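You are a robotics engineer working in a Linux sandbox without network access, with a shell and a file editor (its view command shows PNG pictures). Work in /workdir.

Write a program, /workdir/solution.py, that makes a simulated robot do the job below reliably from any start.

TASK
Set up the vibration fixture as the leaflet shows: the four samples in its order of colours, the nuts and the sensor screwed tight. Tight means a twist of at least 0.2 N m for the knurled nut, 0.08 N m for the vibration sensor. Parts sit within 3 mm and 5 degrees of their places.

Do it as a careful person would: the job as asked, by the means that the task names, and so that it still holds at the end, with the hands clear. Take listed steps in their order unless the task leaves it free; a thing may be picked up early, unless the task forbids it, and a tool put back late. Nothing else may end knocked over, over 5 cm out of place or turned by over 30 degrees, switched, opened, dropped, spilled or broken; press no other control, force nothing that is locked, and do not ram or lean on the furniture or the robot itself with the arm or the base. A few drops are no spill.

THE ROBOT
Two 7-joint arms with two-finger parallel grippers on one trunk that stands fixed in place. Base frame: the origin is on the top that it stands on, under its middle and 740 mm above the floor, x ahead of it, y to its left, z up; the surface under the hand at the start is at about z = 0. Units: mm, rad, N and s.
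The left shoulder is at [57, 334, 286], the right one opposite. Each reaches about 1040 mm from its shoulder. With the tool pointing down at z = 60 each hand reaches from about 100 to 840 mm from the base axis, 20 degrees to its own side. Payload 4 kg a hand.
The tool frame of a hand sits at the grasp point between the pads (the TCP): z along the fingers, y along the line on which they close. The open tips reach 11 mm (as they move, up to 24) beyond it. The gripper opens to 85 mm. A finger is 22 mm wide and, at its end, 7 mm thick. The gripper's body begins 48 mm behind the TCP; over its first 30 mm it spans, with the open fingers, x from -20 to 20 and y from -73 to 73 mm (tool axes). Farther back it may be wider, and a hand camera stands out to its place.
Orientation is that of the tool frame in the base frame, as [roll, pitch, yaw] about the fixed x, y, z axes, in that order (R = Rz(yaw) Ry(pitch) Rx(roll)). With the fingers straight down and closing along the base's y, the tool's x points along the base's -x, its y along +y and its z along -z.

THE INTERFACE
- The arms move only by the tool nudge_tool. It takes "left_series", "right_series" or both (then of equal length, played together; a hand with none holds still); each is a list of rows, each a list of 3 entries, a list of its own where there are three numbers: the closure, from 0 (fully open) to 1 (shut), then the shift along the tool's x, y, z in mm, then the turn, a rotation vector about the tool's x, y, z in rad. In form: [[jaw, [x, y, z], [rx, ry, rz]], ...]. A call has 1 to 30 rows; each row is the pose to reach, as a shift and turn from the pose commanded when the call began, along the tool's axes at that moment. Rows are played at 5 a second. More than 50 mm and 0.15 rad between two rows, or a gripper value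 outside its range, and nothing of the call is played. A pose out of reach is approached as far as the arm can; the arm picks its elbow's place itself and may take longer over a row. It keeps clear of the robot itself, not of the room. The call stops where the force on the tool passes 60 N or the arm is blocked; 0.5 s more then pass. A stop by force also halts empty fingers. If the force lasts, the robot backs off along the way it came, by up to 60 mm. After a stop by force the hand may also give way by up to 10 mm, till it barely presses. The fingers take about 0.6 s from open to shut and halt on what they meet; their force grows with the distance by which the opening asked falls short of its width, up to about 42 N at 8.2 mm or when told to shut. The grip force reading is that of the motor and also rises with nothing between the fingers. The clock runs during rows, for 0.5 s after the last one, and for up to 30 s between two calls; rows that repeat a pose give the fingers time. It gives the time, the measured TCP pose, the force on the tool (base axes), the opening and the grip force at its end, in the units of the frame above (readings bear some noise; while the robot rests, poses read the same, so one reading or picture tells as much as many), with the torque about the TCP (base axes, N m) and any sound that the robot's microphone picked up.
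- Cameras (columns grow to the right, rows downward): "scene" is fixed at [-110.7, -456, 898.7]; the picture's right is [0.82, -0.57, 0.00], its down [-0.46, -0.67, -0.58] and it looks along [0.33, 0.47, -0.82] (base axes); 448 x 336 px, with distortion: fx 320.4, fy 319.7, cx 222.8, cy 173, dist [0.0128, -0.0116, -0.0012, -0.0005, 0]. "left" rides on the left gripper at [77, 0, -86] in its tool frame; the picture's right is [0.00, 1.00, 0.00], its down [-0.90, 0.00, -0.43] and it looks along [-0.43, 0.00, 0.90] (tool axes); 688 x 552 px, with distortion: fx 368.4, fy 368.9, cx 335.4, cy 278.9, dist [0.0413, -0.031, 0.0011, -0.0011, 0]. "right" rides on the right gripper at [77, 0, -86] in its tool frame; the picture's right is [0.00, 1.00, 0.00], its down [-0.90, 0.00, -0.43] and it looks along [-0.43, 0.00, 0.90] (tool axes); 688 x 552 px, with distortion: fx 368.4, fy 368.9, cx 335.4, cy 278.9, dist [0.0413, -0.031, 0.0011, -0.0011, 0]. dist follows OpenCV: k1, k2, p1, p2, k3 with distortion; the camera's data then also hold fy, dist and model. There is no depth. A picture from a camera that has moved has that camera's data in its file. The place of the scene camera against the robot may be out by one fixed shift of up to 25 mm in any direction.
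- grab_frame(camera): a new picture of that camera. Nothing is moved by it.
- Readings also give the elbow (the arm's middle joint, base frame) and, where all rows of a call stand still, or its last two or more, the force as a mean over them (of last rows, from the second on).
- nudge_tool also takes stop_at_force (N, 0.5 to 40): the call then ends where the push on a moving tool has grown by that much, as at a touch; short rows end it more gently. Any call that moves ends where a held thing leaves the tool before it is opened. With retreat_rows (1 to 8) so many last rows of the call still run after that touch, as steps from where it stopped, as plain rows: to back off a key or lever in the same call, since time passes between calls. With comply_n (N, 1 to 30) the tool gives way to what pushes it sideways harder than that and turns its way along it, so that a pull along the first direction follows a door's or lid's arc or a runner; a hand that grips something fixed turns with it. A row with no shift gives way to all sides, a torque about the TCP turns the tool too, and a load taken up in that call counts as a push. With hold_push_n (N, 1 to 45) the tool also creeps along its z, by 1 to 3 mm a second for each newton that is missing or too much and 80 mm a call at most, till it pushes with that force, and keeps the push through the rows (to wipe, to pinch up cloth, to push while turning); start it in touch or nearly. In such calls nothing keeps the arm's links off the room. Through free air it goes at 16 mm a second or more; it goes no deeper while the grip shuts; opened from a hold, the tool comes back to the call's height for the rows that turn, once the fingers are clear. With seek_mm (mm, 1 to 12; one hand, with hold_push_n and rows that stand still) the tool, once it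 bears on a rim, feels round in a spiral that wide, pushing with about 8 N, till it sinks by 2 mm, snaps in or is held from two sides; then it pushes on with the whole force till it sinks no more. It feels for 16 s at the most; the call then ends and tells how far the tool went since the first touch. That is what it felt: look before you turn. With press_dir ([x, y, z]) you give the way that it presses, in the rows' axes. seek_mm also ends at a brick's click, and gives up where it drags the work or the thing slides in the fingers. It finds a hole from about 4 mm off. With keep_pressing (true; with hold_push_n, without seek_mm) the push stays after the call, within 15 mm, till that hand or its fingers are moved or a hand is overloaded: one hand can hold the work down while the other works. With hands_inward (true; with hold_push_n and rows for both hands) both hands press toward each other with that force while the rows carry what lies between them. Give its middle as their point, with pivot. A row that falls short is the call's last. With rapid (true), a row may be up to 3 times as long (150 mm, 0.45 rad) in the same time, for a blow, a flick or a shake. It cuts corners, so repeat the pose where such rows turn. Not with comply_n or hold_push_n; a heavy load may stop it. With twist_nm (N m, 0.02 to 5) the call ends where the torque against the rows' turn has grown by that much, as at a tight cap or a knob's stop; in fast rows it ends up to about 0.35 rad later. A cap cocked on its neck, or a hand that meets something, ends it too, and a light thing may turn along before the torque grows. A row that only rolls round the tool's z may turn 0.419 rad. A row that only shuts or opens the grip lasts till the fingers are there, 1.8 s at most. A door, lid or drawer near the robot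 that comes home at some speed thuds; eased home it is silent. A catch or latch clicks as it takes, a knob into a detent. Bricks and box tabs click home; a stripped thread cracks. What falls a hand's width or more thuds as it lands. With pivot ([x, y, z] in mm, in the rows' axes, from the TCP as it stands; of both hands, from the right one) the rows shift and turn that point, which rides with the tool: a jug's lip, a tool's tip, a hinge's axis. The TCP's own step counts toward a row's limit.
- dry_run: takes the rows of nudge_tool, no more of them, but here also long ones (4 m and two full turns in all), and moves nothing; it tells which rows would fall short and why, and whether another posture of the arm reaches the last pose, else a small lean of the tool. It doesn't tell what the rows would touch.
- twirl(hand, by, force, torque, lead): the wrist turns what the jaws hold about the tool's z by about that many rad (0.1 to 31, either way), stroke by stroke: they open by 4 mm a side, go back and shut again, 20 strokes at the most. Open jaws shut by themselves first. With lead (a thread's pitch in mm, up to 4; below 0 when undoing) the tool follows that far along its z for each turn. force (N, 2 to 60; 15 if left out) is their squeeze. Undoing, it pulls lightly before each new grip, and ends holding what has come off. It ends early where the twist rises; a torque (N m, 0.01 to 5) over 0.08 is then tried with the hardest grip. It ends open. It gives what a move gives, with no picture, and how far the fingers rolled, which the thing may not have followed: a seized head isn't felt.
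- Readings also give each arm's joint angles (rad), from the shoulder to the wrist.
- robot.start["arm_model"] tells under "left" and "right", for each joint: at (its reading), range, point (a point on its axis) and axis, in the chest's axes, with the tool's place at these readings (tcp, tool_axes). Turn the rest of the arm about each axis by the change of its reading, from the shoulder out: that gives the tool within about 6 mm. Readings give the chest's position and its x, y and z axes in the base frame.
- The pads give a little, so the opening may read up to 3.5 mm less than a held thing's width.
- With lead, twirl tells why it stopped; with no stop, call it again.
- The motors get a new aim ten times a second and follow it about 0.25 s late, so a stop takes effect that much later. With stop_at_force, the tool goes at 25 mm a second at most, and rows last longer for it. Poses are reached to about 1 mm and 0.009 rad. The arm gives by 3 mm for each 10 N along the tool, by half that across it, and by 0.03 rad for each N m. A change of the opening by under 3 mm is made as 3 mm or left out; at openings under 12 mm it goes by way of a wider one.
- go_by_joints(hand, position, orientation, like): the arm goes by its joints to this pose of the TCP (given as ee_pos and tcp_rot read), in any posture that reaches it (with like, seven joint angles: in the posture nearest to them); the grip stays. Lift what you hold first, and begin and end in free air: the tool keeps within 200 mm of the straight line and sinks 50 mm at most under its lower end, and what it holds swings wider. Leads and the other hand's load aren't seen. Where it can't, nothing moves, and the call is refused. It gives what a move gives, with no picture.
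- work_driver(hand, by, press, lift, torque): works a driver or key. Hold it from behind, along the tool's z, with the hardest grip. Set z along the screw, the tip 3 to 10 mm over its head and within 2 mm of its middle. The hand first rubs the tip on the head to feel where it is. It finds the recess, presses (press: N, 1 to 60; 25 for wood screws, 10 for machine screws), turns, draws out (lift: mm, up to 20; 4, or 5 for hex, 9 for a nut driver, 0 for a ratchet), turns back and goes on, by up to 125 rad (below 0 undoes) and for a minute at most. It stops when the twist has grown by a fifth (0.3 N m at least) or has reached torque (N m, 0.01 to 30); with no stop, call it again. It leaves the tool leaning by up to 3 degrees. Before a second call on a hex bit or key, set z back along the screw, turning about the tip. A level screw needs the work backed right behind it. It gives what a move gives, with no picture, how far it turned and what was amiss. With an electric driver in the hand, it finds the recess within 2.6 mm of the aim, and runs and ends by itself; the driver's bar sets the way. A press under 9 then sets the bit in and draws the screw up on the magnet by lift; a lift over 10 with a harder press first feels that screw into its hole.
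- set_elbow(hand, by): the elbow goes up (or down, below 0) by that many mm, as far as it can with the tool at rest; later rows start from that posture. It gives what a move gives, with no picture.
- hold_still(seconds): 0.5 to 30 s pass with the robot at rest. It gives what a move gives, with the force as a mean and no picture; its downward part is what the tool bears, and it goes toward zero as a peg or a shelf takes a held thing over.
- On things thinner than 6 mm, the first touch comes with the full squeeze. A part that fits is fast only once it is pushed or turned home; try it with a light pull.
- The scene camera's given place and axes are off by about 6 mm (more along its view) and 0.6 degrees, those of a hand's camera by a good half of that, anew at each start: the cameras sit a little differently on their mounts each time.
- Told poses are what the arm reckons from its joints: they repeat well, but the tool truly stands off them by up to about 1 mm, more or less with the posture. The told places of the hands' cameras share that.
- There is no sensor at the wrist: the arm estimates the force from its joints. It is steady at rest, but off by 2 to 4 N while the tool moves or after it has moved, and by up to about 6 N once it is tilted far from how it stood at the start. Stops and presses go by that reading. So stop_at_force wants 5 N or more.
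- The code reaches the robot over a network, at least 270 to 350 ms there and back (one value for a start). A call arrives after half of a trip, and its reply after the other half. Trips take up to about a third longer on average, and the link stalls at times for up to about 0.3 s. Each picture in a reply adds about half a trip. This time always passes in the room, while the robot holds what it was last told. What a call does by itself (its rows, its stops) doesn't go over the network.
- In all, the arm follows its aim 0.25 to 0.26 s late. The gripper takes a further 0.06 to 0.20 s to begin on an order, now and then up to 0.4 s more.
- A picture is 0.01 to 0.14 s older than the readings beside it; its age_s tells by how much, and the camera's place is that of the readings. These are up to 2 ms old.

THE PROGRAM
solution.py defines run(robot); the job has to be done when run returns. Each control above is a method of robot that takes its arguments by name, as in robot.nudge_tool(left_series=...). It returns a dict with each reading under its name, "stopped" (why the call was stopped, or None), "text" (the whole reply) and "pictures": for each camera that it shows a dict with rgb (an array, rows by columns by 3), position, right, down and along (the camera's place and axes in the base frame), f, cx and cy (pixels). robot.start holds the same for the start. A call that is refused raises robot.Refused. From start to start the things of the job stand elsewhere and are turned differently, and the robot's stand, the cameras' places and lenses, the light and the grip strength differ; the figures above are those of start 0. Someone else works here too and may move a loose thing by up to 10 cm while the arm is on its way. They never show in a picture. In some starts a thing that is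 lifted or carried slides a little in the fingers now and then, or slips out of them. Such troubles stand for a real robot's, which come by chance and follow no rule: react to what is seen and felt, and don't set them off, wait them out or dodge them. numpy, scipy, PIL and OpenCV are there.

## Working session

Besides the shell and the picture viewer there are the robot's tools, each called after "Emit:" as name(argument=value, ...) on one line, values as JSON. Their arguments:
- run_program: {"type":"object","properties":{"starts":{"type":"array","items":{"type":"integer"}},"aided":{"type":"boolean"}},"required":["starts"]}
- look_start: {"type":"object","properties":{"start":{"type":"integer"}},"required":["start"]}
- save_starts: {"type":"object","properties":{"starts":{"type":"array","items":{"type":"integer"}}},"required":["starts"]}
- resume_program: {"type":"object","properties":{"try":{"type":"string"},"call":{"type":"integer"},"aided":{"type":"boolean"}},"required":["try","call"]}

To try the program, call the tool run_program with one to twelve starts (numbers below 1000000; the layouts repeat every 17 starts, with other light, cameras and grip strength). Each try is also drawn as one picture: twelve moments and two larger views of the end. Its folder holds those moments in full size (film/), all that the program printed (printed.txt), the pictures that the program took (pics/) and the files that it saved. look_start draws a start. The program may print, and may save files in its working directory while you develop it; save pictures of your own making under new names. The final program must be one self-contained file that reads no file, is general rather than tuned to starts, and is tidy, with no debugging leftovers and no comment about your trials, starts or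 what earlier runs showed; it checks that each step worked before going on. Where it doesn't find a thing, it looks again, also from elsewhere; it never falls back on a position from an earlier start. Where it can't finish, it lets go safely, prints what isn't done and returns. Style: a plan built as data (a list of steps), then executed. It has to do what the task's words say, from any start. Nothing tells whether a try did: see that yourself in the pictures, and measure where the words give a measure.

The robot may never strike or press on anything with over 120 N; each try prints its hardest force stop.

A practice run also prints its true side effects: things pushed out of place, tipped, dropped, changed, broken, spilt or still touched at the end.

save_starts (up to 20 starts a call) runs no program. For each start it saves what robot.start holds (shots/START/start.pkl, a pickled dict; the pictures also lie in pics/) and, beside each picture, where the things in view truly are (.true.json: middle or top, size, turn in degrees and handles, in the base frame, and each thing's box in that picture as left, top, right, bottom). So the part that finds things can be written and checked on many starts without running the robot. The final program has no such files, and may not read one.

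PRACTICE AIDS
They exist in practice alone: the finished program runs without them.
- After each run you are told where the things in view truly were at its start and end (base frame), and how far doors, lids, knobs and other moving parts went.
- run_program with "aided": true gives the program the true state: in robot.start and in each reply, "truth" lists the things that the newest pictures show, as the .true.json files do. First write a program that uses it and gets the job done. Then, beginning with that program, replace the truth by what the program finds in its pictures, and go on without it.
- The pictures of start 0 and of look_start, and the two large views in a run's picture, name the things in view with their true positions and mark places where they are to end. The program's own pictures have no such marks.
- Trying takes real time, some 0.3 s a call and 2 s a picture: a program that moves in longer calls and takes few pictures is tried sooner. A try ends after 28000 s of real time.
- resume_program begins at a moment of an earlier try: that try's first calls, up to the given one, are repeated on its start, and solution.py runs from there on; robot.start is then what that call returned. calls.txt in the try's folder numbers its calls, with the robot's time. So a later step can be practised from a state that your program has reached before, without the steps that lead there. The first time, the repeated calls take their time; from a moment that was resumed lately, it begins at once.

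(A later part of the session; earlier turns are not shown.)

```bash
cd /workdir; cat dev/src/g_cell.py dev/src/f_parts.py
```

```text
# ---------------------------------------------------------------------------------------------
# The workplace, as far as it is known
# ---------------------------------------------------------------------------------------------

# In the plate's frame: the table's free top and the partitions round it.
TABLE_AREA = np.array(((-400, -600), (400, 600)))
PARTITIONS = [box((398, -620, -20), (460, 620, 330)), box((135, -900, -20), (185, -598, 330)),
              box((-600, -1500, -20), (460, -650, 300))]
UNSEEN = box((-400, -900, 0), (1200, 900, 345))


class Cell:
    """The robot with what it has seen of the plate, the leaflet and the parts."""

    def __init__(self, robot):
        self.robot, self.reading = robot, robot.start
        self.arms = {side: Arm(self, side) for side in SIDE}
        self.plate = self.leaflet = self.holder = None
        self.parts = all_parts()
        self.working = None

    def call(self, control, **arguments):
        try:
            reply = getattr(self.robot, control)(**arguments)
        except self.robot.Refused as refusal:
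            raise Trouble(f"{control} was refused: {refusal}") from refusal
        if "left_ee_pos" in reply:
            self.reading = reply
        return reply

    def walls(self):
        boxes = [] if self.plate is None else placed(self.plate, PARTITIONS)
        return boxes + ([] if self.leaflet is None else placed(self.leaflet, LEAFLET_STAND))

    def screens(self):
        """The fixed things that may hide a part from the camera."""
        boxes = [] if self.plate is None else placed(self.plate, PLATE.boxes)
        return self.walls() + boxes + ([] if self.holder is None else placed(self.holder, HOLDER.boxes))

    def part_boxes(self, but=()):
        return [one for part in self.parts if part not in but and part.pose is not None for one in part.boxes()]

    def obstacles(self, but=()):
        return self.screens() + self.part_boxes(but) + [UNSEEN] * (self.leaflet is None)

    def on_table(self, points, margin=0.0):
        local = apply(inv(self.plate), points)[..., :2]
        inside = ((local > TABLE_AREA[0] + margin) & (local < TABLE_AREA[1] - margin)).all(-1)
        return (inside & (clearance(points[:, None], 0.0, self.screens()) > 0)
                & (clearance(points[:, None] * (1, 1, 0), 0.0, self.walls()) > 0))

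    def table_points(self):
        (front, right), (back, left) = TABLE_AREA
        points = apply(self.plate, np.mgrid[front + 30:back:40, right + 30:left:40, -8:-7].reshape(3, -1).T)
        solid = self.screens() + MAST[:1] + column("left") + column("right")
        return points[clearance(points[:, None], 10.0, solid) > 0]

    def view_of(self, point, distance, arms=None, unlike=(), along=(0, 0, -1)):
        """A picture of the point, by the hand that gets it most easily, from a side not used in `unlike`."""
        choices = []
        for arm in arms or self.arms.values():
            tools, cost = arm.view_choices(point, distance, along)
            for view in unlike:
                if view.arm is arm and norm(view.eye - point) < 2 * distance:
                    cost += 3 * np.exp(-norm(turn_of(inv(view.tool) @ tools), axis=1) ** 2)
            cost += 1.0 * (arm is not self.working)
            choices += [(cost[index], arm, tools[index]) for index in np.argsort(cost)[:3] if np.isfinite(cost[index])]
        for _, arm, tool in sorted(choices, key=lambda choice: choice[0]):
            with suppress(NoWay):
                arm.travel(tool)
                return arm.look()
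        raise NoWay(f"no hand gets a view of {np.round(point)}")

    # Finding the bearings

    def find_plate(self):
        views = []
        for x, y in ((280, 0), (260, -130), (280, 130), (380, 0), (200, 0), (280, 0)):
            view = self.view_of(np.array((x, y, 0.0)), 520, unlike=views)
            views.append(view)
            sight = view.sight(PLATE_TOP)
            for point in patches(view, sight, "grey", PLATE_TOP, 110):
                if 100 < point[0] < 520 and abs(point[1]) < 350:
                    score, pose = best_match(view, sight, PLATE, shift(z=PLATE_TOP), point, np.arange(-6, 7) / 5, 90)
                    pose, support = fit_edges([view], PLATE, pose, (5, 5, 0, 0, 0, 0.04))
                    if score > 0.7 and support > 0.5:
                        self.plate = pose
                        return views
        raise Trouble("the plate is nowhere to be seen")

    def find_leaflet(self, views):
        for _ in range(5):
            pose, score = leaflet_behind(views[-1], self.plate)
            if score > 0.7:
                self.leaflet = fit_edges(views[-1:], LEAFLET, pose, (4, 6, 0, 0, 0, 0.02))[0]
                return
            views.append(self.view_of(apply(self.plate, [(180, 80, 0)])[0], 520, unlike=views))
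        raise Trouble("the leaflet is nowhere to be seen")

    def calibrate_camera(self, arm):
        views, sightings = [], []
        for distance, aside in ((300, 60), (300, -60), (220, 0), (220, 30), (280, -30), (240, 0), (300, 0), (220, 0)):
            view = self.view_of(apply(self.plate, [(-25, aside, 0)])[0], distance, [arm], views)
            views.append(view)
            points, pixels = plate_dots(view, fit_edges([view], PLATE, self.plate, (3, 3, 2, 0, 0, 0.015))[0])
            if len(points) >= 10:
                sightings.append((view, points, pixels))
            if len(sightings) >= 5:
                arm.mount, self.plate, error = calibrate(sightings, self.plate)
                if error < 0.4:
                    return views
        raise Trouble(f"the {arm.side} camera could not be calibrated")

    def read_leaflet(self, views):
        """The order of the colours, from the leaflet's view from above."""
        for _ in range(5):
            panel = apply(self.leaflet @ LEANING, [(0, PANEL_AT[0], PANEL_AT[1] - 10)])[0]
            views.append(self.view_of(panel, 270, unlike=views[-1:], along=self.leaflet[:3, :3] @ (0.7, 0, -0.7)))
            self.leaflet = fit_edges(views, LEAFLET, self.leaflet, (3, 4, 0, 0, 0, 0.015))[0]
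            order = colour_order(views[-1], self.leaflet)
            if order:
                return order
        raise Trouble("the order of the colours can't be read from the leaflet")

    # Finding the parts

    def lost(self):
        held = [arm.load for arm in self.arms.values()]
        return [part for part in self.parts if part.pose is None and part not in held]

    def scan(self, points, distance, views):
        """Adds views, each of the place where most of the points are still unseen, till all are seen."""
        weights = np.ones(len(points))
        nearness = np.exp(-norm(points[:, None] - points, axis=2) ** 2 / (0.35 * distance) ** 2)

        def tick_off(view):
            close = norm(points - view.eye, axis=1) < 1.35 * distance
            weights[close & view.shows(points, self.screens(), border=25)] *= 0.05

        for view in views:
            tick_off(view)
        while (weights > 0.3).any():
            index = np.argmax(nearness @ np.where(weights > 0.3, weights, 0) * (weights > 0.3))
            with suppress(NoWay):
                views.append(self.view_of(points[index], distance, unlike=views))
                tick_off(views[-1])
            weights[norm(points - points[index], axis=1) < 60] *= 0.25

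    def evidence(self, views, part, pose):
        """Fits the part to the nearest views that show it. Gives how sure the find is, and the pose."""
        shape, screens = part.seen_as, self.screens() + self.part_boxes(but=[part])
        skin = apply(pose, shape.skin)
        views = [view for view in views if view.shows(skin, screens).mean() > 0.5]
        views = sorted(views, key=lambda view: norm(view.eye - origin(pose)))[:3]
        if not views:
            return 0.0, pose
        distances = np.array([norm(view.eye - origin(pose)) for view in views])
        turn = 3 / shape.radius * (len(part.turns(pose)) > 1)
        pose, support = fit_edges(views, shape, pose, (3, 3, 0, 0, 0, turn), about(z=heading(pose))[:3, :3], screens)
        scores = [match(view, view.sight(origin(pose)[2], screens), shape, pose, 2, 0.5)[0] for view in views]
        sure = (np.average(scores, weights=distances ** -4) + support) / 2 * (support > 0.35)
        poses, body = (pose, moved_to(about(z=PI) @ pose, origin(pose))), part.shape.boxes[0].pose
        if part.handled and part.mark is not None and gap(poses[0] @ body, poses[1] @ body)[0] < 1:
            marks = [np.mean([mark_shows(view, part, one) for view in views]) for one in poses]
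            return sure + 0.1 * max(marks), poses[np.argmax(marks)]
        return sure, pose

    def finds(self, views, sights, part):
        """The places where the views seem to show such a part, with how sure each is."""
        shape, found = part.seen_as, []
        for rest in part.likely_rests():
            taken = []
            for view, sight in zip(views, sights):
                for point in patches(view, sight, part.look, origin(rest)[2], 22):
                    if self.on_table(point[None], 5)[0] and clearance(point[None], 0.0, taken) > 4:
                        score, pose = best_match(view, sight, shape, rest, point, part.turns(rest), 0.9 * shape.radius)
                        sure, pose = self.evidence(views, part, pose) if score > 0.45 else (0.0, pose)
                        if sure > 0.55 and self.on_table(origin(pose)[None])[0]:
                            found.append((sure, part.name, pose))
                        if sure > 0.75:
                            taken += placed(pose, shape.boxes)
        return found

    def spot(self, views):
        """Looks for the lost parts in these views. The steel ones look alike, so they vie for the places."""
        for _, group in itertools.groupby(self.lost(), key=lambda part: part.look == "steel" or part.name):
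            group = list(group)
            sights = [view.sight(10, self.screens() + self.part_boxes()) for view in views]
            kinds = {part.name: part for part in sorted(group, key=lambda part: part.handled)}
            finds = [find for part in kinds.values() for find in self.finds(views, sights, part)]
            for sure, name, pose in sorted(finds, key=lambda find: -find[0]):
                part = next((part for part in group if part.name == name and part.pose is None), None)
                if part and all(clearance(apply(pose, scale * part.shape.skin), 0.0, self.part_boxes()) > -3
                                for scale in (1, 0.3)):
                    part.pose, part.doubtful = pose, sure < 0.72

    def search(self, points, distance, views):
        """Looks over these points for the lost parts, and from close by at what it is in doubt about."""
        self.scan(points, distance, views)
        self.spot(views)
        visited = []
        for _ in range(4):
            doubted = [part for part in self.parts if part.pose is not None and part.doubtful
                       and all(norm(origin(part.pose) - point) > 20 for point in visited)]
            for part in doubted:
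                visited.append(origin(part.pose))
                with suppress(NoWay):
                    views.append(self.view_of(origin(part.pose), 130 + 1.4 * max(part.shape.radius, 50)))
            if not doubted:
                break
            for part in doubted:
                part.pose = None
            self.spot(views)
        for part in self.parts:
            part.doubtful = False

    def search_nearby(self, views=()):
        """Looks for the parts that have gone from their places, round where they were."""
        places = [part.last_seen for part in self.lost() if part.last_seen is not None]
        if places:
            points = self.table_points()
            self.search(points[norm(points[:, None] - places, axis=2).min(1) < 135], 330, list(views))
        for part in self.parts:
            part.last_seen = None

    def at_hand(self, name):
        """The loose parts of this kind. If none is known, the table is searched for them."""
        for distance in (440, 320, None):
            parts = [part for part in self.parts if part.name == name and not part.fitted and part.pose is not None]
            if parts:
                return parts
            if distance:
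                self.search(self.table_points(), distance, [])
        for part in self.lost():
            part.handled, part.seen_as = True, part.shape
        raise Trouble(f"no {name} is to be found")

    def review(self, view, target):
        """Takes the target's pose afresh from a close view, and looks whether its neighbours are still there."""
        for part in self.parts:
            if part is target or part.pose is None or part.fitted or gap(part.pose, target.pose)[0] > 220:
                continue
            screens = self.screens() + self.part_boxes(but=[part])
            if view.shows(apply(part.pose, part.seen_as.skin), screens).mean() > 0.8:
                if match(view, view.sight(origin(part.pose)[2], screens), part.seen_as, part.pose, 10)[0] < 0.2:
                    part.lose()
        sight = view.sight(origin(target.pose)[2], self.screens() + self.part_boxes(but=[target]))
        slid = [best_match(view, sight, target.seen_as, rest, origin(target.pose), target.turns(rest), 12)[1]
                for rest in target.likely_rests()]
        (sure, pose), *others = [self.evidence([view], target, pose) for pose in (target.pose, *slid)]
        sure, pose = max((sure + 0.03, pose), *others, key=lambda one: one[0])
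        if sure > (0.56 if norm(origin(pose) - origin(target.pose)) < 5 else 0.7):
            target.pose = pose
        else:
            target.lose()
# ---------------------------------------------------------------------------------------------
# The parts
# ---------------------------------------------------------------------------------------------

@dataclass(eq=False)
class Grip:
    hold: np.ndarray            # the part's pose in the tool frame
    width: float
    cost: float
    fits: bool                  # the other grips serve only to turn the part or bring it to a better place


@dataclass(eq=False)
class Part:
    name: str
    shape: Shape
    look: str                   # the material that gives it away
    rests: list                 # the ways in which it can lie on the table, the usual one first
    likes: np.ndarray           # the turns that leave it the same
    grips: list
    seen_as: Shape = None       # its shape together with what it stands in
    mark: Shape = None          # the little that tells its top from its bottom
    slack: float = 6.0          # how far it may slide in the fingers and still be fitted
    pose: np.ndarray = None     # None while it is lost or in a hand
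    last_seen: np.ndarray = None
    doubtful: bool = False
    handled: bool = False       # if so, it may have come to lie in any way
    fitted: bool = False

    def __post_init__(self):
        self.seen_as = self.seen_as or self.shape

    def boxes(self):
        return placed(self.pose, self.seen_as.boxes)

    def lose(self):
        self.pose, self.last_seen, self.fitted = None, origin(self.pose), False

    def likely_rests(self):
        return self.rests if self.handled else self.rests[:1]

    def turns(self, rest):
        """Turns about the vertical, close enough to find the part, till it looks the same again."""
        upright = sum((rest @ like @ inv(rest))[2, 2] > 0.99 for like in self.likes)
        radius = norm(self.shape.corners @ rest[:2, :3].T, axis=1).max()
        return np.arange(0, 2 * PI / upright, min(10 / radius, 0.5))


def lying(shape, *turns):
    return [shift(z=-apply(turn, shape.corners)[:, 2].min()) @ turn for turn in turns]


def both(first, second):
    return (first[:, None] @ second).reshape(-1, 4, 4)


def from_above(width, floor, pitches, at=0.0, turn=np.eye(4), cost=0.0, fits=False, roll=0.0):
    """Grips across y on the part, turned so, with the finger tips at x = `at` and down to z = `floor`."""
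    tips = [about(x=roll) @ shift(at + 5 * np.sin(pitch), 0, floor + 11 * abs(np.sin(pitch))) @ pointing_down(0, pitch)
            for pitch in pitches]
    return [Grip(shift(z=tip_reach(width)) @ inv(tip) @ turn, width, cost + pitch ** 2 + 3 * abs(roll), fits)
            for tip, pitch in zip(tips, pitches)]


ASIDE = about(z=PI / 2)
SLANTS = (-0.8, -0.55, -0.3, 0.3, 0.55, 0.8)
THIN = 3.0      # a part whose middle lies lower than this is caught only by the corners of tips that skim the table


def pinches(part):
    """Grips that serve to fetch a part out of an awkward place: all in which the pads meet it opposite each other."""
    grips, height = [], origin(part.pose)[2]
    pose = about(z=-heading(part.pose)) @ moved_to(part.pose, (0, 0, height))
    pitches = (-0.5, 0, 0.5) if height > THIN else (-0.7, -0.4, 0.4, 0.7)
    for turn, at in itertools.product(round_about(24), (-12, -6, 0, 6, 12)):
        points = apply(turn @ pose, part.shape.edges[:, :3])
        along, across = points[np.abs(points[:, 0] - at) < 10.5, :2].T
        if len(across) and 0.8 * np.ptp(points[:, 1]) < np.ptp(across) < 60:
            width, middle = np.ptp(across), (across.min() + across.max()) / 2
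            first, second = along[across < across.min() + 0.7], along[across > across.max() - 0.7]
            overlap = min(first.max(), second.max()) - max(first.min(), second.min())
            if overlap > -0.25 * width:
                grips += from_above(width, max(1.1, height - 6), pitches, at, shift(y=-middle) @ turn @ pose,
                                    3 - min(overlap, 9) / 3 + abs(at) / 6)
    return grips


def beam_grips(floor):
    """With the hand leaning a little, its camera sees the hole at the near end."""
    return (from_above(22, floor, [-0.25], fits=True) + from_above(22, floor, [-0.45], cost=1, fits=True)
            + from_above(22, floor, (-0.7, 0, 0.3, 0.6))
            + [grip for at in (-42, 42) for grip in from_above(22, floor, (-0.4, 0, 0.4), at, cost=2)])


def saddle():
    rests = lying(SADDLE, about(), about(x=PI / 2), about(x=PI))
    return Part("saddle", SADDLE, "black", rests, round_about(2), beam_grips(-7))


def bar():
    rests = lying(BAR, about(), about(x=PI / 2))
    return Part("bar", BAR, "gold", rests, both(round_about(2), round_about(2, (1, 0, 0))), beam_grips(-4))


def sample(colour):
    """If it lies close along the plate, it is taken by an end, or lengthwise by the top of its collar."""
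    shape = sample_shape(colour)
    grips = from_above(27, -6.5, (-0.25, 0, 0.25), fits=True) + from_above(27, -10, (-0.8, -0.5, 0.5, 0.8))
    grips += from_above(26, 9.8, [0], turn=ASIDE, cost=5)
    for end, roll in itertools.product((1, -1), (0, -0.4, 0.4)):
        grips += from_above(18, -6, (-0.3 * end, 0, 0.4 * end), 32 * end, cost=2, roll=roll)
        grips += from_above(18, -8, (-0.6 * end, -0.9 * end), 42 * end, cost=2, roll=roll)
    return Part(f"{colour} sample", shape, colour, lying(shape, about()),
                both(round_about(2), round_about(8, (1, 0, 0))), grips)


def nut():
    grips = from_above(25.8, -4, [0], fits=True) + from_above(25.8, -5.5, SLANTS)
    grips += from_above(25.8, -5, (-0.8, 0, 0.8), turn=about(x=PI), cost=1)
    rests = lying(NUT, about(), about(y=0.82), LENGTHWISE, about(x=PI))
    return Part("nut", NUT, "steel", rests, round_about(24), grips, mark=NUT_BOSS)


def block():
    steep = (*SLANTS, -1.0, -1.15)
    grips = (from_above(24, -4, (-0.25, 0), fits=True) + from_above(46, -5, (-0.25, 0), turn=ASIDE, cost=1, fits=True)
             + from_above(24, -7.5, steep) + from_above(46, -7.5, steep, turn=ASIDE))
    rests = lying(BLOCK, about(), about(x=PI / 2), LENGTHWISE, about(x=PI - 0.63), about(x=PI))
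    return Part("block", BLOCK, "blue", rests, round_about(2), grips, mark=BLOCK_STUD)


def sensor():
    """It is stood up in a slanted grip from the connector's end, and screwed on in a grip along its axis."""
    grips = from_above(18, -3, [0], fits=True)
    for camera_side in round_about(2):
        for lean in (0.6, PI / 4, PI / 2 - 0.6):
            height = 11 * np.sin(lean) - 7.7
            tips = shift(-height / np.tan(lean), 0, height) @ pointing_down(0, -lean) @ camera_side
            grips.append(Grip(shift(z=tip_reach(18)) @ inv(tips) @ LENGTHWISE, 18, 0.0, False))
        turn = camera_side @ shift(-8.5) @ LENGTHWISE
        grips += from_above(18, -6, (-0.3, 0, 0.3), turn=turn)
        grips += from_above(32.5, -7, (0, *SLANTS), turn=camera_side @ ASIDE @ shift(-3.25) @ LENGTHWISE, cost=2)
        grips += from_above(22, -7, SLANTS, turn=camera_side @ shift(3) @ LENGTHWISE, cost=3)
    return Part("sensor", SENSOR, "steel", lying(SENSOR, LENGTHWISE, about()), round_about(6), grips)


def tag():
    """If it has fallen flat, it is stood up in a slanted grip on its side edges."""
    flat = about(x=PI / 2)
    grips = from_above(3, 2, (-0.25, 0), fits=True) + from_above(3, -2, (-0.8, -0.5, 0.3, 0.6), cost=1, fits=True)
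    grips += from_above(50, -1.4, (-0.8, -1.0), 14, ASIDE @ flat, cost=1, fits=True)
    rests = [shift(z=30.5), *lying(TAG, flat)]
    return Part("tag", TAG, "yellow", rests, round_about(2), grips, TAG_IN_HOLDER, LETTERING, 12.0)


def all_parts():
    """In the order in which they are told apart: the plainest to see first."""
    return [*map(sample, ("red", "green", "blue")), bar(), bar(), saddle(), saddle(), sample("white"), block(), tag(),
            nut(), nut(), nut(), nut(), sensor()]
```

```bash
cd /workdir; cat dev/src/e_arm.py; cat dev/hooks.py dev/x_steps.py dev/resume.py
```

```text
# ---------------------------------------------------------------------------------------------
# Moving the arms
# ---------------------------------------------------------------------------------------------

SIGHT_LINE = np.array((-np.sin(0.28), 0, np.cos(0.28)))
HIGH = 410.0


class Arm:
    """One arm with its gripper and camera."""

    def __init__(self, cell, side):
        self.cell, self.side = cell, side
        self.closure = 0.0
        self.mount, self.table_colour, self.tool_from_camera = np.eye(4), None, []
        self.load = self.grip = self.hold = None
        self.failed = []        # the tool poses that it did not get to, or in which it did not get hold of a part
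        self.aim = self.tool
        self.rest = shift(290, 720 * SIDE[side], HIGH) @ pointing_down(2.0 * SIDE[side])

    def read(self, name):
        return np.array(self.cell.reading[f"{self.side}_{name}"])

    @property
    def tool(self):
        return frame(self.read("ee_pos"), Rotation.from_euler("xyz", self.read("tcp_rot")).as_rotvec())

    @property
    def opening(self):
        return float(self.read("grip_width"))

    @property
    def other(self):
        return self.cell.arms["right" if self.side == "left" else "left"]

    def links(self, at_rest=False):
        """The moving links as obstacles: as they stand, or as they would at rest."""
        tool = self.rest if at_rest else self.tool
        elbow = postures(self.side, tool[None])[1][0, len(SWIVELS) // 2] if at_rest else self.read("elbow")
        wrist, palm, tips = apply(tool, [(0, 0, -WRIST_TO_TCP), (0, 0, -120), (0, 0, -50)])
        return [rod(shoulder(self.side), elbow, 55), rod(elbow, wrist, 50), rod(wrist, palm, 50), rod(palm, tips, 90)]

    def robot_around(self, at_rest=True):
        """The parts of the robot that this arm's hand has to keep clear of."""
        return MAST + column("left") + column("right") + self.other.links(at_rest)

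    def postures(self, tools, at_rest=True):
        robot = MAST[2:] + column(self.other.side) + self.other.links(at_rest)
        return rated_postures(self.side, tools, robot, self.cell.walls())

    def strain(self, tools):
        return self.postures(tools)[0].min(1)

    def balls(self):
        """The hand and what it holds, as balls in the tool frame."""
        centres, radii = hand_balls(min(self.opening, FULL_OPENING))
        if self.load is None:
            return centres, radii
        points = apply(self.hold, self.load.shape.skin)
        return np.vstack((centres, points)), np.r_[radii, np.full(len(points), 3.0)]

    # Rows

    def rows(self, poses):
        relative = inv(self.aim) @ poses
        rows, previous = [], np.zeros(3)
        for offset, turn in zip(origin(relative), turn_of(relative)):
            other_way = turn * (1 - 2 * PI / max(norm(turn), 1e-9))
            previous = min(turn, other_way, key=lambda choice: norm(choice - previous))
            rows.append([self.closure, offset.tolist(), previous.tolist()])
        return {f"{self.side}_series": rows}

    def reaches(self, poses):
        picked = np.unique(np.linspace(len(poses) - 1, 0, 30).round().astype(int))
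        return "would fall short" not in self.cell.call("dry_run", **self.rows(poses[picked]))["text"]

    def play(self, poses, **options):
        """Plays the poses and tells whether a touch or a twist that was asked for has ended them.
        Rows count from the commanded pose, `aim`."""
        for first in range(0, len(poses), 22):
            piece = poses[first:first + 22]
            reply = self.cell.call("nudge_tool", **self.rows(piece), **options)
            stopped, miss = reply["stopped"] or "", gap(piece[-1], self.tool)[0]
            self.aim = self.tool if stopped or miss > 3 else piece[-1]
            if "asked" in stopped:
                return True
            if stopped:
                raise Trouble(f"the {self.side} arm {stopped}")
            if miss > 3 and "out of reach" in reply["text"]:
                raise NoWay(f"the {self.side} arm fell short")
        return False

    def line(self, *goals, step=30.0, **options):
        return self.play(glide(self.aim, *goals, step=step), **options)

    def skill(self, control, **arguments):
        reply = self.cell.call(control, hand=self.side, **arguments)
        self.aim = self.tool
        return reply

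    def set_opening(self, opening):
        self.closure = float(np.clip(1 - opening / FULL_OPENING, 0, 1))
        self.cell.call("nudge_tool", **self.rows(np.array([self.aim] * 2)))

    def feel_for_hole(self):
        """Presses straight down, and feels round in a spiral till what the hand holds sinks in."""
        self.cell.call("nudge_tool", **self.rows(np.array([self.aim] * 2)), hold_push_n=8, seek_mm=4,
                       press_dir=(-self.aim[2, :3]).tolist())
        self.aim = self.tool

    # Postures

    @property
    def flipped(self):
        """Whether the shoulder has turned over, which leaves the upper arm little room to roll."""
        return abs(self.read("joint angles")[2]) > 1.9

    def ease_elbow(self):
        """Raises the elbow if it has sunk to one side without need."""
        (strain,), _ = self.postures(self.tool[None], at_rest=False)
        joints, elbow = (values[0, strain.argmin()] for values in postures(self.side, self.tool[None])[:2])
        sunk, rolled = elbow[2] - self.read("elbow")[2], abs(joints[2] - self.read("joint angles")[2])
        if np.isfinite(strain.min()) and not self.flipped and (sunk > 30 or sunk > 0 and rolled > 0.7):
            with suppress(Trouble):
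                self.skill("set_elbow", by=float(sunk + 5))

    def rolls(self, tools):
        """The last joint's angle for each of these poses, with the elbow on top."""
        return postures(self.side, tools)[0][:, len(SWIVELS) // 2, 6]

    def roll_to(self, tools):
        return np.abs(self.rolls(tools) - self.rolls(self.tool[None]))

    # Routes

    def route_choices(self, goal):
        """Lists of stations to the goal: direct, over the top or by the usual detours, and then by random ones."""
        start = station(self.tool)
        short = station(goal, start[3])
        ends = [short, short - (0, 0, 0, np.copysign(2 * PI, short[3] - start[3]), 0, 0)]
        top = max(start[2], short[2])
        heights = [top] + [height for height in (150, 200, 270, 350, HIGH) if height > top + 20]
        detours = ((250, 0), (380, 0), (430, 250), (430, -250), (540, 330 * SIDE[self.side]))

        def over(end, height, detour=None):
            rise, fall = np.r_[start[:2], height, start[3:]], np.r_[end[:2], height, end[3:]]
            middle = [] if detour is None else [np.r_[detour, height, (start[3:] + end[3:]) / 2]]
            return [start, rise, *middle, fall, end]

        yield ([[start, end] for end in ends] + [over(end, height) for end in ends for height in heights]
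               + [over(end, height, detour) for end in ends for height in heights[:4] for detour in detours])
        for spread in (1, 1, 2, 2, 3, 3):
            choices = []
            for end in ends * 20:
                shares = np.sort(RANDOM.random((2, 1)), axis=0)
                scatter = RANDOM.normal(0, spread, (2, 6)) * (70, 70, 50, 0.3, 0.12, 0.12) + (30, 0, 60, 0, 0, 0)
                choices.append([start, *(start + shares * (end - start) + scatter), end])
            yield choices

    def routes(self, goal):
        """Clear ways to the goal, the easiest first."""
        centres, radii = self.balls()
        things = self.cell.obstacles() + self.robot_around(at_rest=False)
        ends = apply(np.array([self.tool, goal]), centres)
        room_wanted = min(20.0, clearance(ends, radii, things).min() - 2)
        height_wanted = min(60.0, (ends[..., 2] - radii).min() - 2)

        def rating(stations, poses):
            strain = strain_along(*self.postures(poses, at_rest=False), self.read("joint angles")[6])
            tools = through(stations, 15.0)
            balls, winds_round = apply(tools, centres), (np.abs(np.diff(bearings(self.side, tools))) > PI).any()
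            clear = (strain < 5000 and not winds_round and (balls[..., 2] - radii).min() >= height_wanted
                     and clearance(balls, radii, things).min() >= room_wanted)
            return len(poses) + 2 * (strain % 1000) + 30 * (strain // 1000) if clear else np.inf

        for choices in self.route_choices(goal):
            ways = [through(stations, 30.0 if self.load else 45.0) for stations in choices]
            ratings, rated, given = np.array([len(poses) for poses in ways], float), set(), 0
            while given < 4 and np.isfinite(ratings.min()):
                index = ratings.argmin()
                if index in rated:
                    ratings[index], given = np.inf, given + 1
                    yield ways[index]
                else:
                    ratings[index] = rating(choices[index], ways[index])
                    rated.add(index)

    def follow_route(self, goal, *onward):
        self.ease_elbow()
        for poses in itertools.islice(self.routes(goal), 8):
            if self.reaches(np.concatenate((poses, glide(goal, *onward))) if onward else poses):
                with suppress(NoWay):
                    self.play(poses)
                    self.ease_elbow()
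                    return True
                break
        return False

    def start_afresh(self):
        """Goes high up before the shoulder, and there by the joints into the arm's usual posture."""
        for x, y in ((380, 290), (430, 150), (330, 420)):
            gates = shift(x, y * SIDE[self.side], HIGH) @ round_about(12) @ pointing_down()
            if any(self.follow_route(gate) for gate in gates[np.argsort(self.roll_to(gates) + abs(self.rolls(gates)))[:2]]):
                goal = shift(470, 230 * SIDE[self.side], HIGH + 20) @ pointing_down(1.7 * SIDE[self.side])
                with suppress(Trouble):
                    return self.skill("go_by_joints", position=origin(goal).tolist(),
                                      orientation=Rotation.from_matrix(goal[:3, :3]).as_euler("xyz").tolist(),
                                      like=postures(self.side, goal[None])[0][0, len(SWIVELS) // 2].tolist())

    def travel(self, goal, *onward):
        """Brings the tool to the goal, in a posture from which it reaches the onward poses too."""
        if goal is not self.rest:
            self.other.park()
            self.cell.working = self
        if not self.flipped and self.follow_route(goal, *onward) and not self.flipped:
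            return
        self.start_afresh()
        if not self.follow_route(goal, *onward):
            self.failed += onward[-1:]
            raise NoWay(f"the {self.side} hand finds no way to {origin(goal).round()}")

    def rise(self, height):
        """Straight up, as far as the arm can; gently at first, in case the hand is caught."""
        with suppress(NoWay):
            if origin(self.tool)[2] < min(height, 125) and self.line(shift(z=14) @ self.aim, step=5.0, stop_at_force=15):
                raise Trouble(f"the {self.side} hand is caught")
            if origin(self.tool)[2] < height:
                self.line(shift(z=height - origin(self.aim)[2]) @ self.aim, step=20.0)

    @property
    def parked(self):
        return gap(self.tool, self.rest)[0] < 20

    def park(self):
        if not self.parked:
            self.travel(self.rest)

    # Looking

    def view_choices(self, point, distance, along):
        """Tool poses from which the camera sees the point, best along the given line, and their costs."""
        turns = np.array([pointing_down(yaw, pitch, roll) for yaw in np.arange(12) * PI / 6
                          for pitch in (-0.55, -0.28, 0, 0.3, 0.6) for roll in (-0.4, 0, 0.4)])
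        sight = turns[:, :3, :3] @ SIGHT_LINE
        eyes = point - distance * sight
        tools = frame(eyes - turns[:, :3, :3] @ CAMERA_AT) @ turns
        centres, radii = self.balls()
        balls = apply(tools, centres)
        around = self.robot_around()
        cost = self.strain(tools) + 6 * (1 - sight @ along) + 3 * (1 + turns[:, 2, 2])
        cost += 0.3 * self.roll_to(tools)
        for corner in ((0, 0, 0), (25, 25, 0), (25, -25, 0), (-25, 25, 0), (-25, -25, 0)):
            cost += 2.0 * hidden(point + corner + (0, 0, 5), eyes, around + self.cell.screens())
        cost[clearance(balls, radii, around + self.cell.obstacles()) < 20] = np.inf
        cost[(balls[..., 2] - radii).min(1) < 45] = np.inf
        return tools, cost

    def look(self):
        """Takes a picture. The camera's told place is steadier than the tool's, so the tool's is taken from it."""
        picture = self.cell.call("grab_frame", camera=self.side)["pictures"][self.side]
        self.tool_from_camera.append(inv(told_camera(picture)) @ self.tool)
        self.aim = told_camera(picture) @ mean_pose(np.array(self.tool_from_camera))
        return View(picture, self, self.aim, self.opening, self.robot_around(at_rest=False) + self.links()[:2])




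import re,time,pickle,traceback,os,base64,zlib
np.set_printoptions(precision=2,suppress=True,linewidth=200)
LOG=open('log.txt','w'); T0=time.time(); PICS=[]; NCALL=[0]; TAG_=['']; FITS=[]; CELL=[None]
_print=print
def log(*a): _print(f'[{time.time()-T0:5.0f}]',*a,file=LOG,flush=True)
def p6(T): return f"{origin(T)} {np.degrees(turn_of(T))}"
_call=Cell.call
def _logged(s,control,**k):
    t=time.time(); NCALL[0]+=1; CELL[0]=s
    opts={a:b for a,b in k.items() if 'series' not in a and a not in('like','orientation')}; n=''.join(a[0]+str(len(b)) for a,b in k.items() if 'series' in a)
    try: r=_call(s,control,**k)
    except Trouble as e: log(NCALL[0],control,'REFUSED',e); raise
    if control=='twirl' and 'fingers rolled' not in r: log('KEYS',list(r)); r['fingers rolled']=float(re.search(r'rolled: (-?[\d.]+)',r['text'])[1])
    h='left' if 'left_series' in k or k.get('hand')=='left' else 'right'
    if control=='grab_frame':
        p=dict(r['pictures'][k['camera']],hand=k['camera'],tag=TAG_[0],call=NCALL[0],truth=r.get('truth'),mount=s.arms[k['camera']].mount if k['camera'] in SIDE else None,reading={a:b for a,b in s.reading.items() if a not in('pictures','truth')})
        p['png']=cv2.imencode('.png',p.pop('rgb'))[1]; PICS.append(p)
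        log(NCALL[0],'PIC',len(PICS)-1,k['camera'])
    elif control=='dry_run':
        if 'fall short' in r['text']: log(NCALL[0],'dry',r['text'][:100])
    else:
        extra=' '.join(l for l in r['text'].split('\n') if not l.startswith(('left_','right_','chest','time_s')))[:600] if (r['stopped'] or control!='nudge_tool' or 'seek_mm' in k or 'sound' in r['text'] or 'heard' in r['text']) else ''
        extra=re.sub(r"(left|right) joints allow a turn about the tool's z of: \[[^]]*\]",'',extra).replace("left joints allow a turn about the tool's z of",'').replace("right joints allow a turn about the tool's z of",'').replace('the commanded pose now lies on the row\'s line, as far along as the tool got','')
        log(NCALL[0],control[:5],n,opts or '',f"t={r['time_s']:.0f}",np.array(r[h+'_ee_pos']),'F',np.array(r[h+'_wrist_force']),'M',np.array(r[h+'_moment']),'w',r[h+'_grip_width'],'q',r[h+'_joint angles'] if n and int(n[1:])>6 or not n else '',extra.replace('\n',' '))
    return r
Cell.call=_logged
SHAPES={id(v):k for k,v in list(globals().items()) if isinstance(v,Shape)}
_fit=fit_edges
def fit_edges(views,shape,pose,spread,axes=np.eye(3),screens=()):
    r=_fit(views,shape,pose,spread,axes,screens)
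    if len(views)==1 and TAG_[0] and getattr(views[0],'index',-1)==len(PICS)-1:
        name=SHAPES.get(id(shape),'sample'); d=r[0]@inv(pose)
        FITS.append((len(PICS)-1,name,pose,r[0],r[1],spread,axes,list(map(tuple,screens))))
        log('    fit',name,axes.T@(origin(r[0])-origin(pose)),np.degrees(axes.T@turn_of(d)),f'{r[1]:.2f}')
    return r
_look=Arm.look
def _look2(s):
    v=_look(s); v.index=len(PICS)-1; return v
Arm.look=_look2
def wrap_log(name,show=lambda *a,**k:''):
    f=globals()[name]
    def g(*a,**k):
        log('>',name,show(*a,**k))
        try: return f(*a,**k)
        except Trouble as e: log('< TROUBLE',name,e); raise
    g.__name__=name; globals()[name]=g
wrap_log('take',lambda arm,part,grip:f'{arm.side} {part.name} {origin(part.pose).round()} grip {part.grips.index(grip) if grip in part.grips else (round(grip.width,1),round(grip.cost,1))}')
wrap_log('put_down',lambda arm,pose:p6(pose))
wrap_log('line_up'); wrap_log('recover'); wrap_log('leave'); wrap_log('confirm')
_m=Screwing.measure
def _m2(s):
    h=s.height; _m(s); log(f'  HEIGHT {h:.2f} -> {s.height:.2f} range {s.first:.1f} {s.last:.1f}')
Screwing.measure=_m2
_ev=Cell.evidence
def _ev2(c,views,part,pose):
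    r=_ev(c,views,part,pose)
    if len(views)==1 and TAG_[0] and views[0].index==len(PICS)-1 and part.pose is not None: log(f'    sure {part.name} {r[0]:.2f} moved {norm(origin(r[1])-origin(part.pose)):.1f}')
    return r
Cell.evidence=_ev2
_sa=Arm.start_afresh
def _sa2(s): log('> AFRESH',s.side,s.read('joint angles')); _sa(s); log('< afresh',s.read('joint angles'))
Arm.start_afresh=_sa2
_nm=next_move
def next_move(c,seat):
    t=time.process_time(); p,m=_nm(c,seat); log(f'  move cost {m.cost:.1f} stop {m.stop is not None} {time.process_time()-t:.0f}s'); return p,m
_s=Cell.search
def _s2(c,*a):
    L=c.lost(); _s(c,*a); log('  SEARCH',[(p.name,None if p.pose is None else origin(p.pose).round().tolist()) for p in L])
Cell.search=_s2
def print(*a): log('PRINT',*a); _print(*(str(x)[:110] for x in a))
def save_pics():
    c=CELL[0]
    pickle.dump(PICS,open('pics.pkl','wb')); pickle.dump(FITS,open('fits.pkl','wb')); pickle.dump(STATES,open('states.pkl','wb'))
    pickle.dump(dict(plate=c.plate,leaflet=c.leaflet,mounts={h:a.mount for h,a in c.arms.items()}),open('cell.pkl','wb'))
STATES={}
def dump_state(c,colours,steps,k):
    STATES[k]=dict(call=NCALL[0],k=k,colours=colours,plate=c.plate,leaflet=c.leaflet,holder=c.holder,
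        arms={h:(a.mount,a.table_colour,a.closure) for h,a in c.arms.items()},
        parts=[(p.pose,p.last_seen,p.handled,p.fitted,p.seen_as is p.shape) for p in c.parts],
        seats=[None if s.part is None else c.parts.index(s.part) for _,s in steps])
def load_state(c,S):
    c.plate,c.leaflet,c.holder=S['plate'],S['leaflet'],S['holder']; NCALL[0]=S['call']
    c.working=next((a for a in c.arms.values() if not a.parked),None)
    for h,a in c.arms.items(): a.mount,a.table_colour,a.closure=S['arms'][h]
    for p,(p.pose,p.last_seen,p.handled,p.fitted,bare) in zip(c.parts,S['parts']):
        if bare: p.seen_as=p.shape
    steps=plan(S['colours'])
    for (_,s),i in list(zip(steps,S['seats']))[:None if len(steps)==len(S['seats']) else 12]: s.part=None if i is None else c.parts[i]
    return S['colours'],steps,S['k']

_lal=look_at_load
def look_at_load(arm):
    try: return _lal(arm)
    finally:
        T=PICS[-1]['truth']
        if T and arm.load is not None:
            P=arm.aim@arm.hold; e=apply(P,[(arm.load.shape.corners.min(0)+arm.load.shape.corners.max(0))/2])[0]; t=min(T,key=lambda t:norm(t['centre']-e))
            log('  HOLD',origin(arm.hold)-origin(arm.grip.hold),np.degrees(turn_of(arm.hold@inv(arm.grip.hold))),'true-est',t['name'],arm.tool[:3,:3].T@(t['centre']-e),'tilt',t['tilt'])
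def run(robot):
    c=Cell(robot); CELL[0]=c
    try:
        if 'RESUME' in globals(): colours,steps,k0=load_state(c,pickle.loads(base64.b64decode(RESUME)))
        else:
            colours=persist(c,get_bearings); steps=plan(colours); k0=0
            log('plate',p6(c.plate),[p6(a.mount) for a in c.arms.values()],colours)
            for p in c.parts: log('part',p.name,None if p.pose is None else origin(p.pose).round())
        for k,(action,seat) in list(enumerate(steps))[k0:globals().get('LAST',99)]:
            dump_state(c,colours,steps,k); TAG_[0]=f'{k} {seat.kind}'; log('=== STEP',k,seat.kind,'call',NCALL[0])
            persist(c,action,seat); save_pics()
        dump_state(c,colours,steps,k+1); print('ALL DONE'); log('=== END')
        if globals().get('EXTRA'):
            for a,s in steps:
                if a is tighten: persist(c,a,s)
        stand_clear(c)
    except Exception as e:
        log(traceback.format_exc()); print('FAIL',TAG_[0],repr(e))
    finally: save_pics()
import sys,pickle,base64
S=pickle.load(open(f'/workdir/runs/{sys.argv[1]}/states.pkl','rb'))[int(sys.argv[2])]
open('/workdir/dev/resume_data.py','w').write(f'RESUME={base64.b64encode(pickle.dumps(S))!r}\nLAST={sys.argv[3] if len(sys.argv)>3 else 99}\n'); print('resume at call',S['call'])
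```

```bash
cd /workdir; cat dev/ev_drops.py; ls runs; grep -h -B1 -A1 "left the\|leaves the\|slipped" runs/02*/log.txt | head -40 | cut -c1-260
```

```text
import sys,re,glob,numpy as np
n=0
for f in sorted(glob.glob('/workdir/runs/*/log.txt')):
    t0=None; takes=0; out=[]; last=None; hz=0
    for l in open(f):
        m=re.search(r'> take (\w+) (.*?) \[',l)
        if m: what=m[2]; t0=None; takes+=1; hz=None; state='open'
        m=re.search(r'nudge [lr](\d+) .*t=(\d+) \[([^]]*)\].* w (\S+)',l)
        if m:
            t=int(m[2]); p=np.array(m[3].split(),float); last=(t,p)
        if 'HOLD' in l and takes:
            z=float(re.search(r'HOLD \[([^]]*)\]',l)[1].split()[2])
            if hz is None: t0=last; 
            if abs(z-(hz or 0))>2: out.append(f'slide {what} {z-(hz or 0):+.1f} after {last[0]-t0[0]}s {np.linalg.norm(last[1]-t0[1]):.0f}mm')
            hz=z
        if 'PRINT' in l and 'left the tool' in l:
            out.append(f'DROP {what} '+('in lift' if t0 is None else f'after {last[0]-t0[0]}s {np.linalg.norm(last[1]-t0[1]):.0f}mm at {last[1]}'))
    print(f.split('/')[-2],takes,'; '.join(out))
017_start15
017_start16
017_start2
017_start3
017_start7
017_start8
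019_start1
019_start15
019_start16
019_start5
019_start7
019_start8
021_start10
021_start6
021_start8
021_start9
022_start11
022_start12
022_start13
022_start14
023_start12
023_start14
023_start40
023_start42
[  894] 383 nudge r2  t=786 [355.2   5.8  27.8] F [-0.1  1.1 -0.3] M [-0.05 -0.06 -0.03] w 25.2 q  
[  896] 384 nudge r6  t=788 [354.5   5.9  78.8] F [-0.3  0.3 -0.1] M [-0.01  0.06 -0.22] w 0.0 q   stopped in row 5 (right hand): the held thing left the tool; the commanded pose is now the measured one
[  896] < TROUBLE take the right arm stopped in row 5 (right hand): the held thing left the tool; the commanded pose is now the measured one
[  896] PRINT Mishap: the right arm stopped in row 5 (right hand): the held thing left the tool; the commanded pose is now the measured one
[  896] > recover 
--
[  919] 398 nudge r2  t=811 [352.8   1.5  27.5] F [0.8 0.7 0.2] M [-0.08  0.11  0.07] w 25.2 q  
[  921] 399 nudge r6  t=812 [352.6   1.8  68.2] F [0.  0.4 0.5] M [-0.06  0.03 -0.24] w 0.0 q   stopped in row 4 (right hand): the held thing left the tool; the commanded pose is now the measured one
[  921] < TROUBLE take the right arm stopped in row 4 (right hand): the held thing left the tool; the commanded pose is now the measured one
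[  921] PRINT Mishap: the right arm stopped in row 4 (right hand): the held thing left the tool; the commanded pose is now the measured one
[  921] > recover 
--
[ 1165] 496 nudge l2  t=1026 [ 136.9 -218.5   27.4] F [-0.7 -0.2  2.1] M [ 0.09 -0.36  0.25] w 25.6 q  
[ 1167] 497 nudge l6  t=1028 [ 137.  -220.2   79.3] F [0.1 0.4 2.1] M [ 0.02  0.08 -0.08] w 0.0 q   stopped in row 5 (left hand): the held thing left the tool; the commanded pose is now the measured one
[ 1167] < TROUBLE take the left arm stopped in row 5 (left hand): the held thing left the tool; the commanded pose is now the measured one
[ 1167] PRINT Mishap: the left arm stopped in row 5 (left hand): the held thing left the tool; the commanded pose is now the measured one
[ 1167] > recover 
--
[ 3180]   HOLD [-0.03  0.02  0.59] [ 0.33 -1.33  0.51] true-est vibration sensor [ 0.5   0.09 -0.36] tilt 0
[ 3181] 1035 nudge l15 {'stop_at_force': 7.0} t=2367 [ 337.5 -143.5   70.9] F [ 0.3  0.7 -1. ] M [-0.02 -0.44  0.04] w 0.0 q [1.484, 1.257, 0.445, 0.801, 0.197, 1.649, -2.269]  stopped in row 5 (left hand): the held thing left the tool; the commanded pose is n
[ 3181] < TROUBLE put_down the left arm stopped in row 5 (left hand): the held thing left the tool; the commanded pose is now the measured one
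[ 3181] PRINT Mishap: the left arm stopped in row 5 (left hand): the held thing left the tool; the commanded pose is now the measured one
[ 3181] > recover 
--
[  373] 196 nudge r2  t=422 [414.  -65.3  31.6] F [-0.8  0.5  0.2] M [-0.26 -0.05  0.04] w 26.9 q  
[  375] 197 nudge r6  t=424 [415.1 -65.7  93.5] F [-1.6  1.8 -0.8] M [-0.46 -0.24 -0.12] w 0.0 q   stopped in row 6 (right hand): the held thing left the tool; the commanded pose is now the measured one
[  375] < TROUBLE take the right arm stopped in row 6 (right hand): the held thing left the tool; the commanded pose is now the measured one
[  375] PRINT Mishap: the right arm stopped in row 6 (right hand): the held thing left the tool; the commanded pose is now the measured one
[  375] > recover 
--
[ 3044] 1085 nudge r2  t=2613 [ 417.6 -322.9   56.6] F [-2.3 -0.5 -0.4] M [ 0.   -0.39 -0.02] w 2.7 q  
[ 3047] 1086 nudge r6  t=2615 [ 416.5 -323.   122.3] F [-2.8  0.3  0.1] M [-0.1  -0.47 -0.13] w 0.0 q   stopped in row 6 (right hand): the held thing left the tool; the commanded pose is now the measured one
[ 3047] < TROUBLE take the right arm stopped in row 6 (right hand): the held thing left the tool; the commanded pose is now the measured one
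[ 3047] PRINT Mishap: the right arm stopped in row 6 (right hand): the held thing left the tool; the commanded pose is now the measured one
[ 3047] > recover 
--
[ 1006]   HOLD [ 0.42 -0.26  0.25] [0.   0.91 0.  ] true-est knurled nut [ 0.5  -0.03  0.22] tilt 1
[ 1008] 529 nudge l8  t=1063 [ 356.6 -124.   119.8] F [-2.3 -1.2  1.3] M [ 0.36 -0.3   0.  ] w 0.0 q [1.148, 0.726, 0.276, 1.442, -0.218, 0.997, -1.607]  stopped in row 3 (left hand): the held thing left the tool; the commanded pose is now the measured one
[ 1008] PRINT Mishap: the left arm stopped in row 3 (left hand): the held thing left the tool; the commanded pose is now the measured one
[ 1008] > recover 
```

```bash
cd /workdir; sed -i 's/z=float(re.search(r.HOLD \\\[(\[^\]\]\*)\\\].,l)\[1\].split()\[2\])/mm=re.search(r"HOLD \\[([^]]*)\\]",l)\n            if not mm: continue\n            z=float(mm[1].split()[2])/' dev/ev_drops.py; python3 dev/ev_drops.py | cut -c1-600
```

```text
017_start15 17 
017_start16 14 DROP nut in lift; DROP nut after 2s 72mm at [422.1  74.5 149.3]
017_start2 20 slide sensor +2.1 after 0s 0mm
017_start3 20 
017_start7 26 DROP blue sample in lift; DROP nut in lift; DROP block after 2s 80mm at [368.6 110.3 150.2]
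017_start8 3 
019_start1 24 slide sensor +2.2 after 8s 476mm
019_start15 20 
019_start16 19 slide saddle +2.9 after 3s 222mm; DROP blue sample in lift; slide white sample +2.8 after 6s 278mm
019_start5 20 
019_start7 29 DROP bar in lift; DROP nut after 3s 169mm at [353.6  73.9 111.5]; DROP nut in lift; DROP nut after 2s 81mm at [424.7  83.5 150.8]; slide nut +5.0 after 0s 0mm; DROP block in lift
019_start8 4 slide saddle +3.2 after 13s 254mm; slide red sample +2.0 after 15s 366mm
021_start10 18 
021_start6 18 
021_start8 24 DROP nut in lift; DROP nut in lift; DROP nut in lift; DROP sensor after 10s 94mm at [ 337.5 -143.5   70.9]
021_start9 23 
022_start11 16 
022_start12 23 DROP white sample in lift; slide nut +3.7 after 5s 365mm; DROP tag in lift
022_start13 22 DROP nut after 2s 55mm at [ 356.6 -124.   119.8]; DROP nut in lift
022_start14 21 slide saddle +7.0 after 24s 115mm; DROP red sample in lift; DROP red sample after 9s 126mm at [389.9  17.7 207.8]; slide blue sample +3.9 after 21s 161mm
023_start12 23 DROP white sample in lift; DROP bar in lift; DROP nut in lift; slide nut +2.1 after 8s 582mm
023_start14 21 DROP red sample in lift; slide red sample +3.6 after 6s 521mm; DROP blue sample in lift; slide blue sample +3.0 after 4s 156mm
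023_start40 21 DROP blue sample in lift; slide nut +2.3 after 8s 445mm; DROP sensor after 4s 113mm at [150.9 -95.5 149.1]; slide sensor +2.0 after 0s 0mm
023_start42 20 DROP saddle in lift; slide saddle +3.7 after 5s 173mm; DROP white sample after 7s 256mm at [ 400.2 -149.9   64.5]; DROP tag after 8s 290mm at [159.6  48.9  86.8]
```

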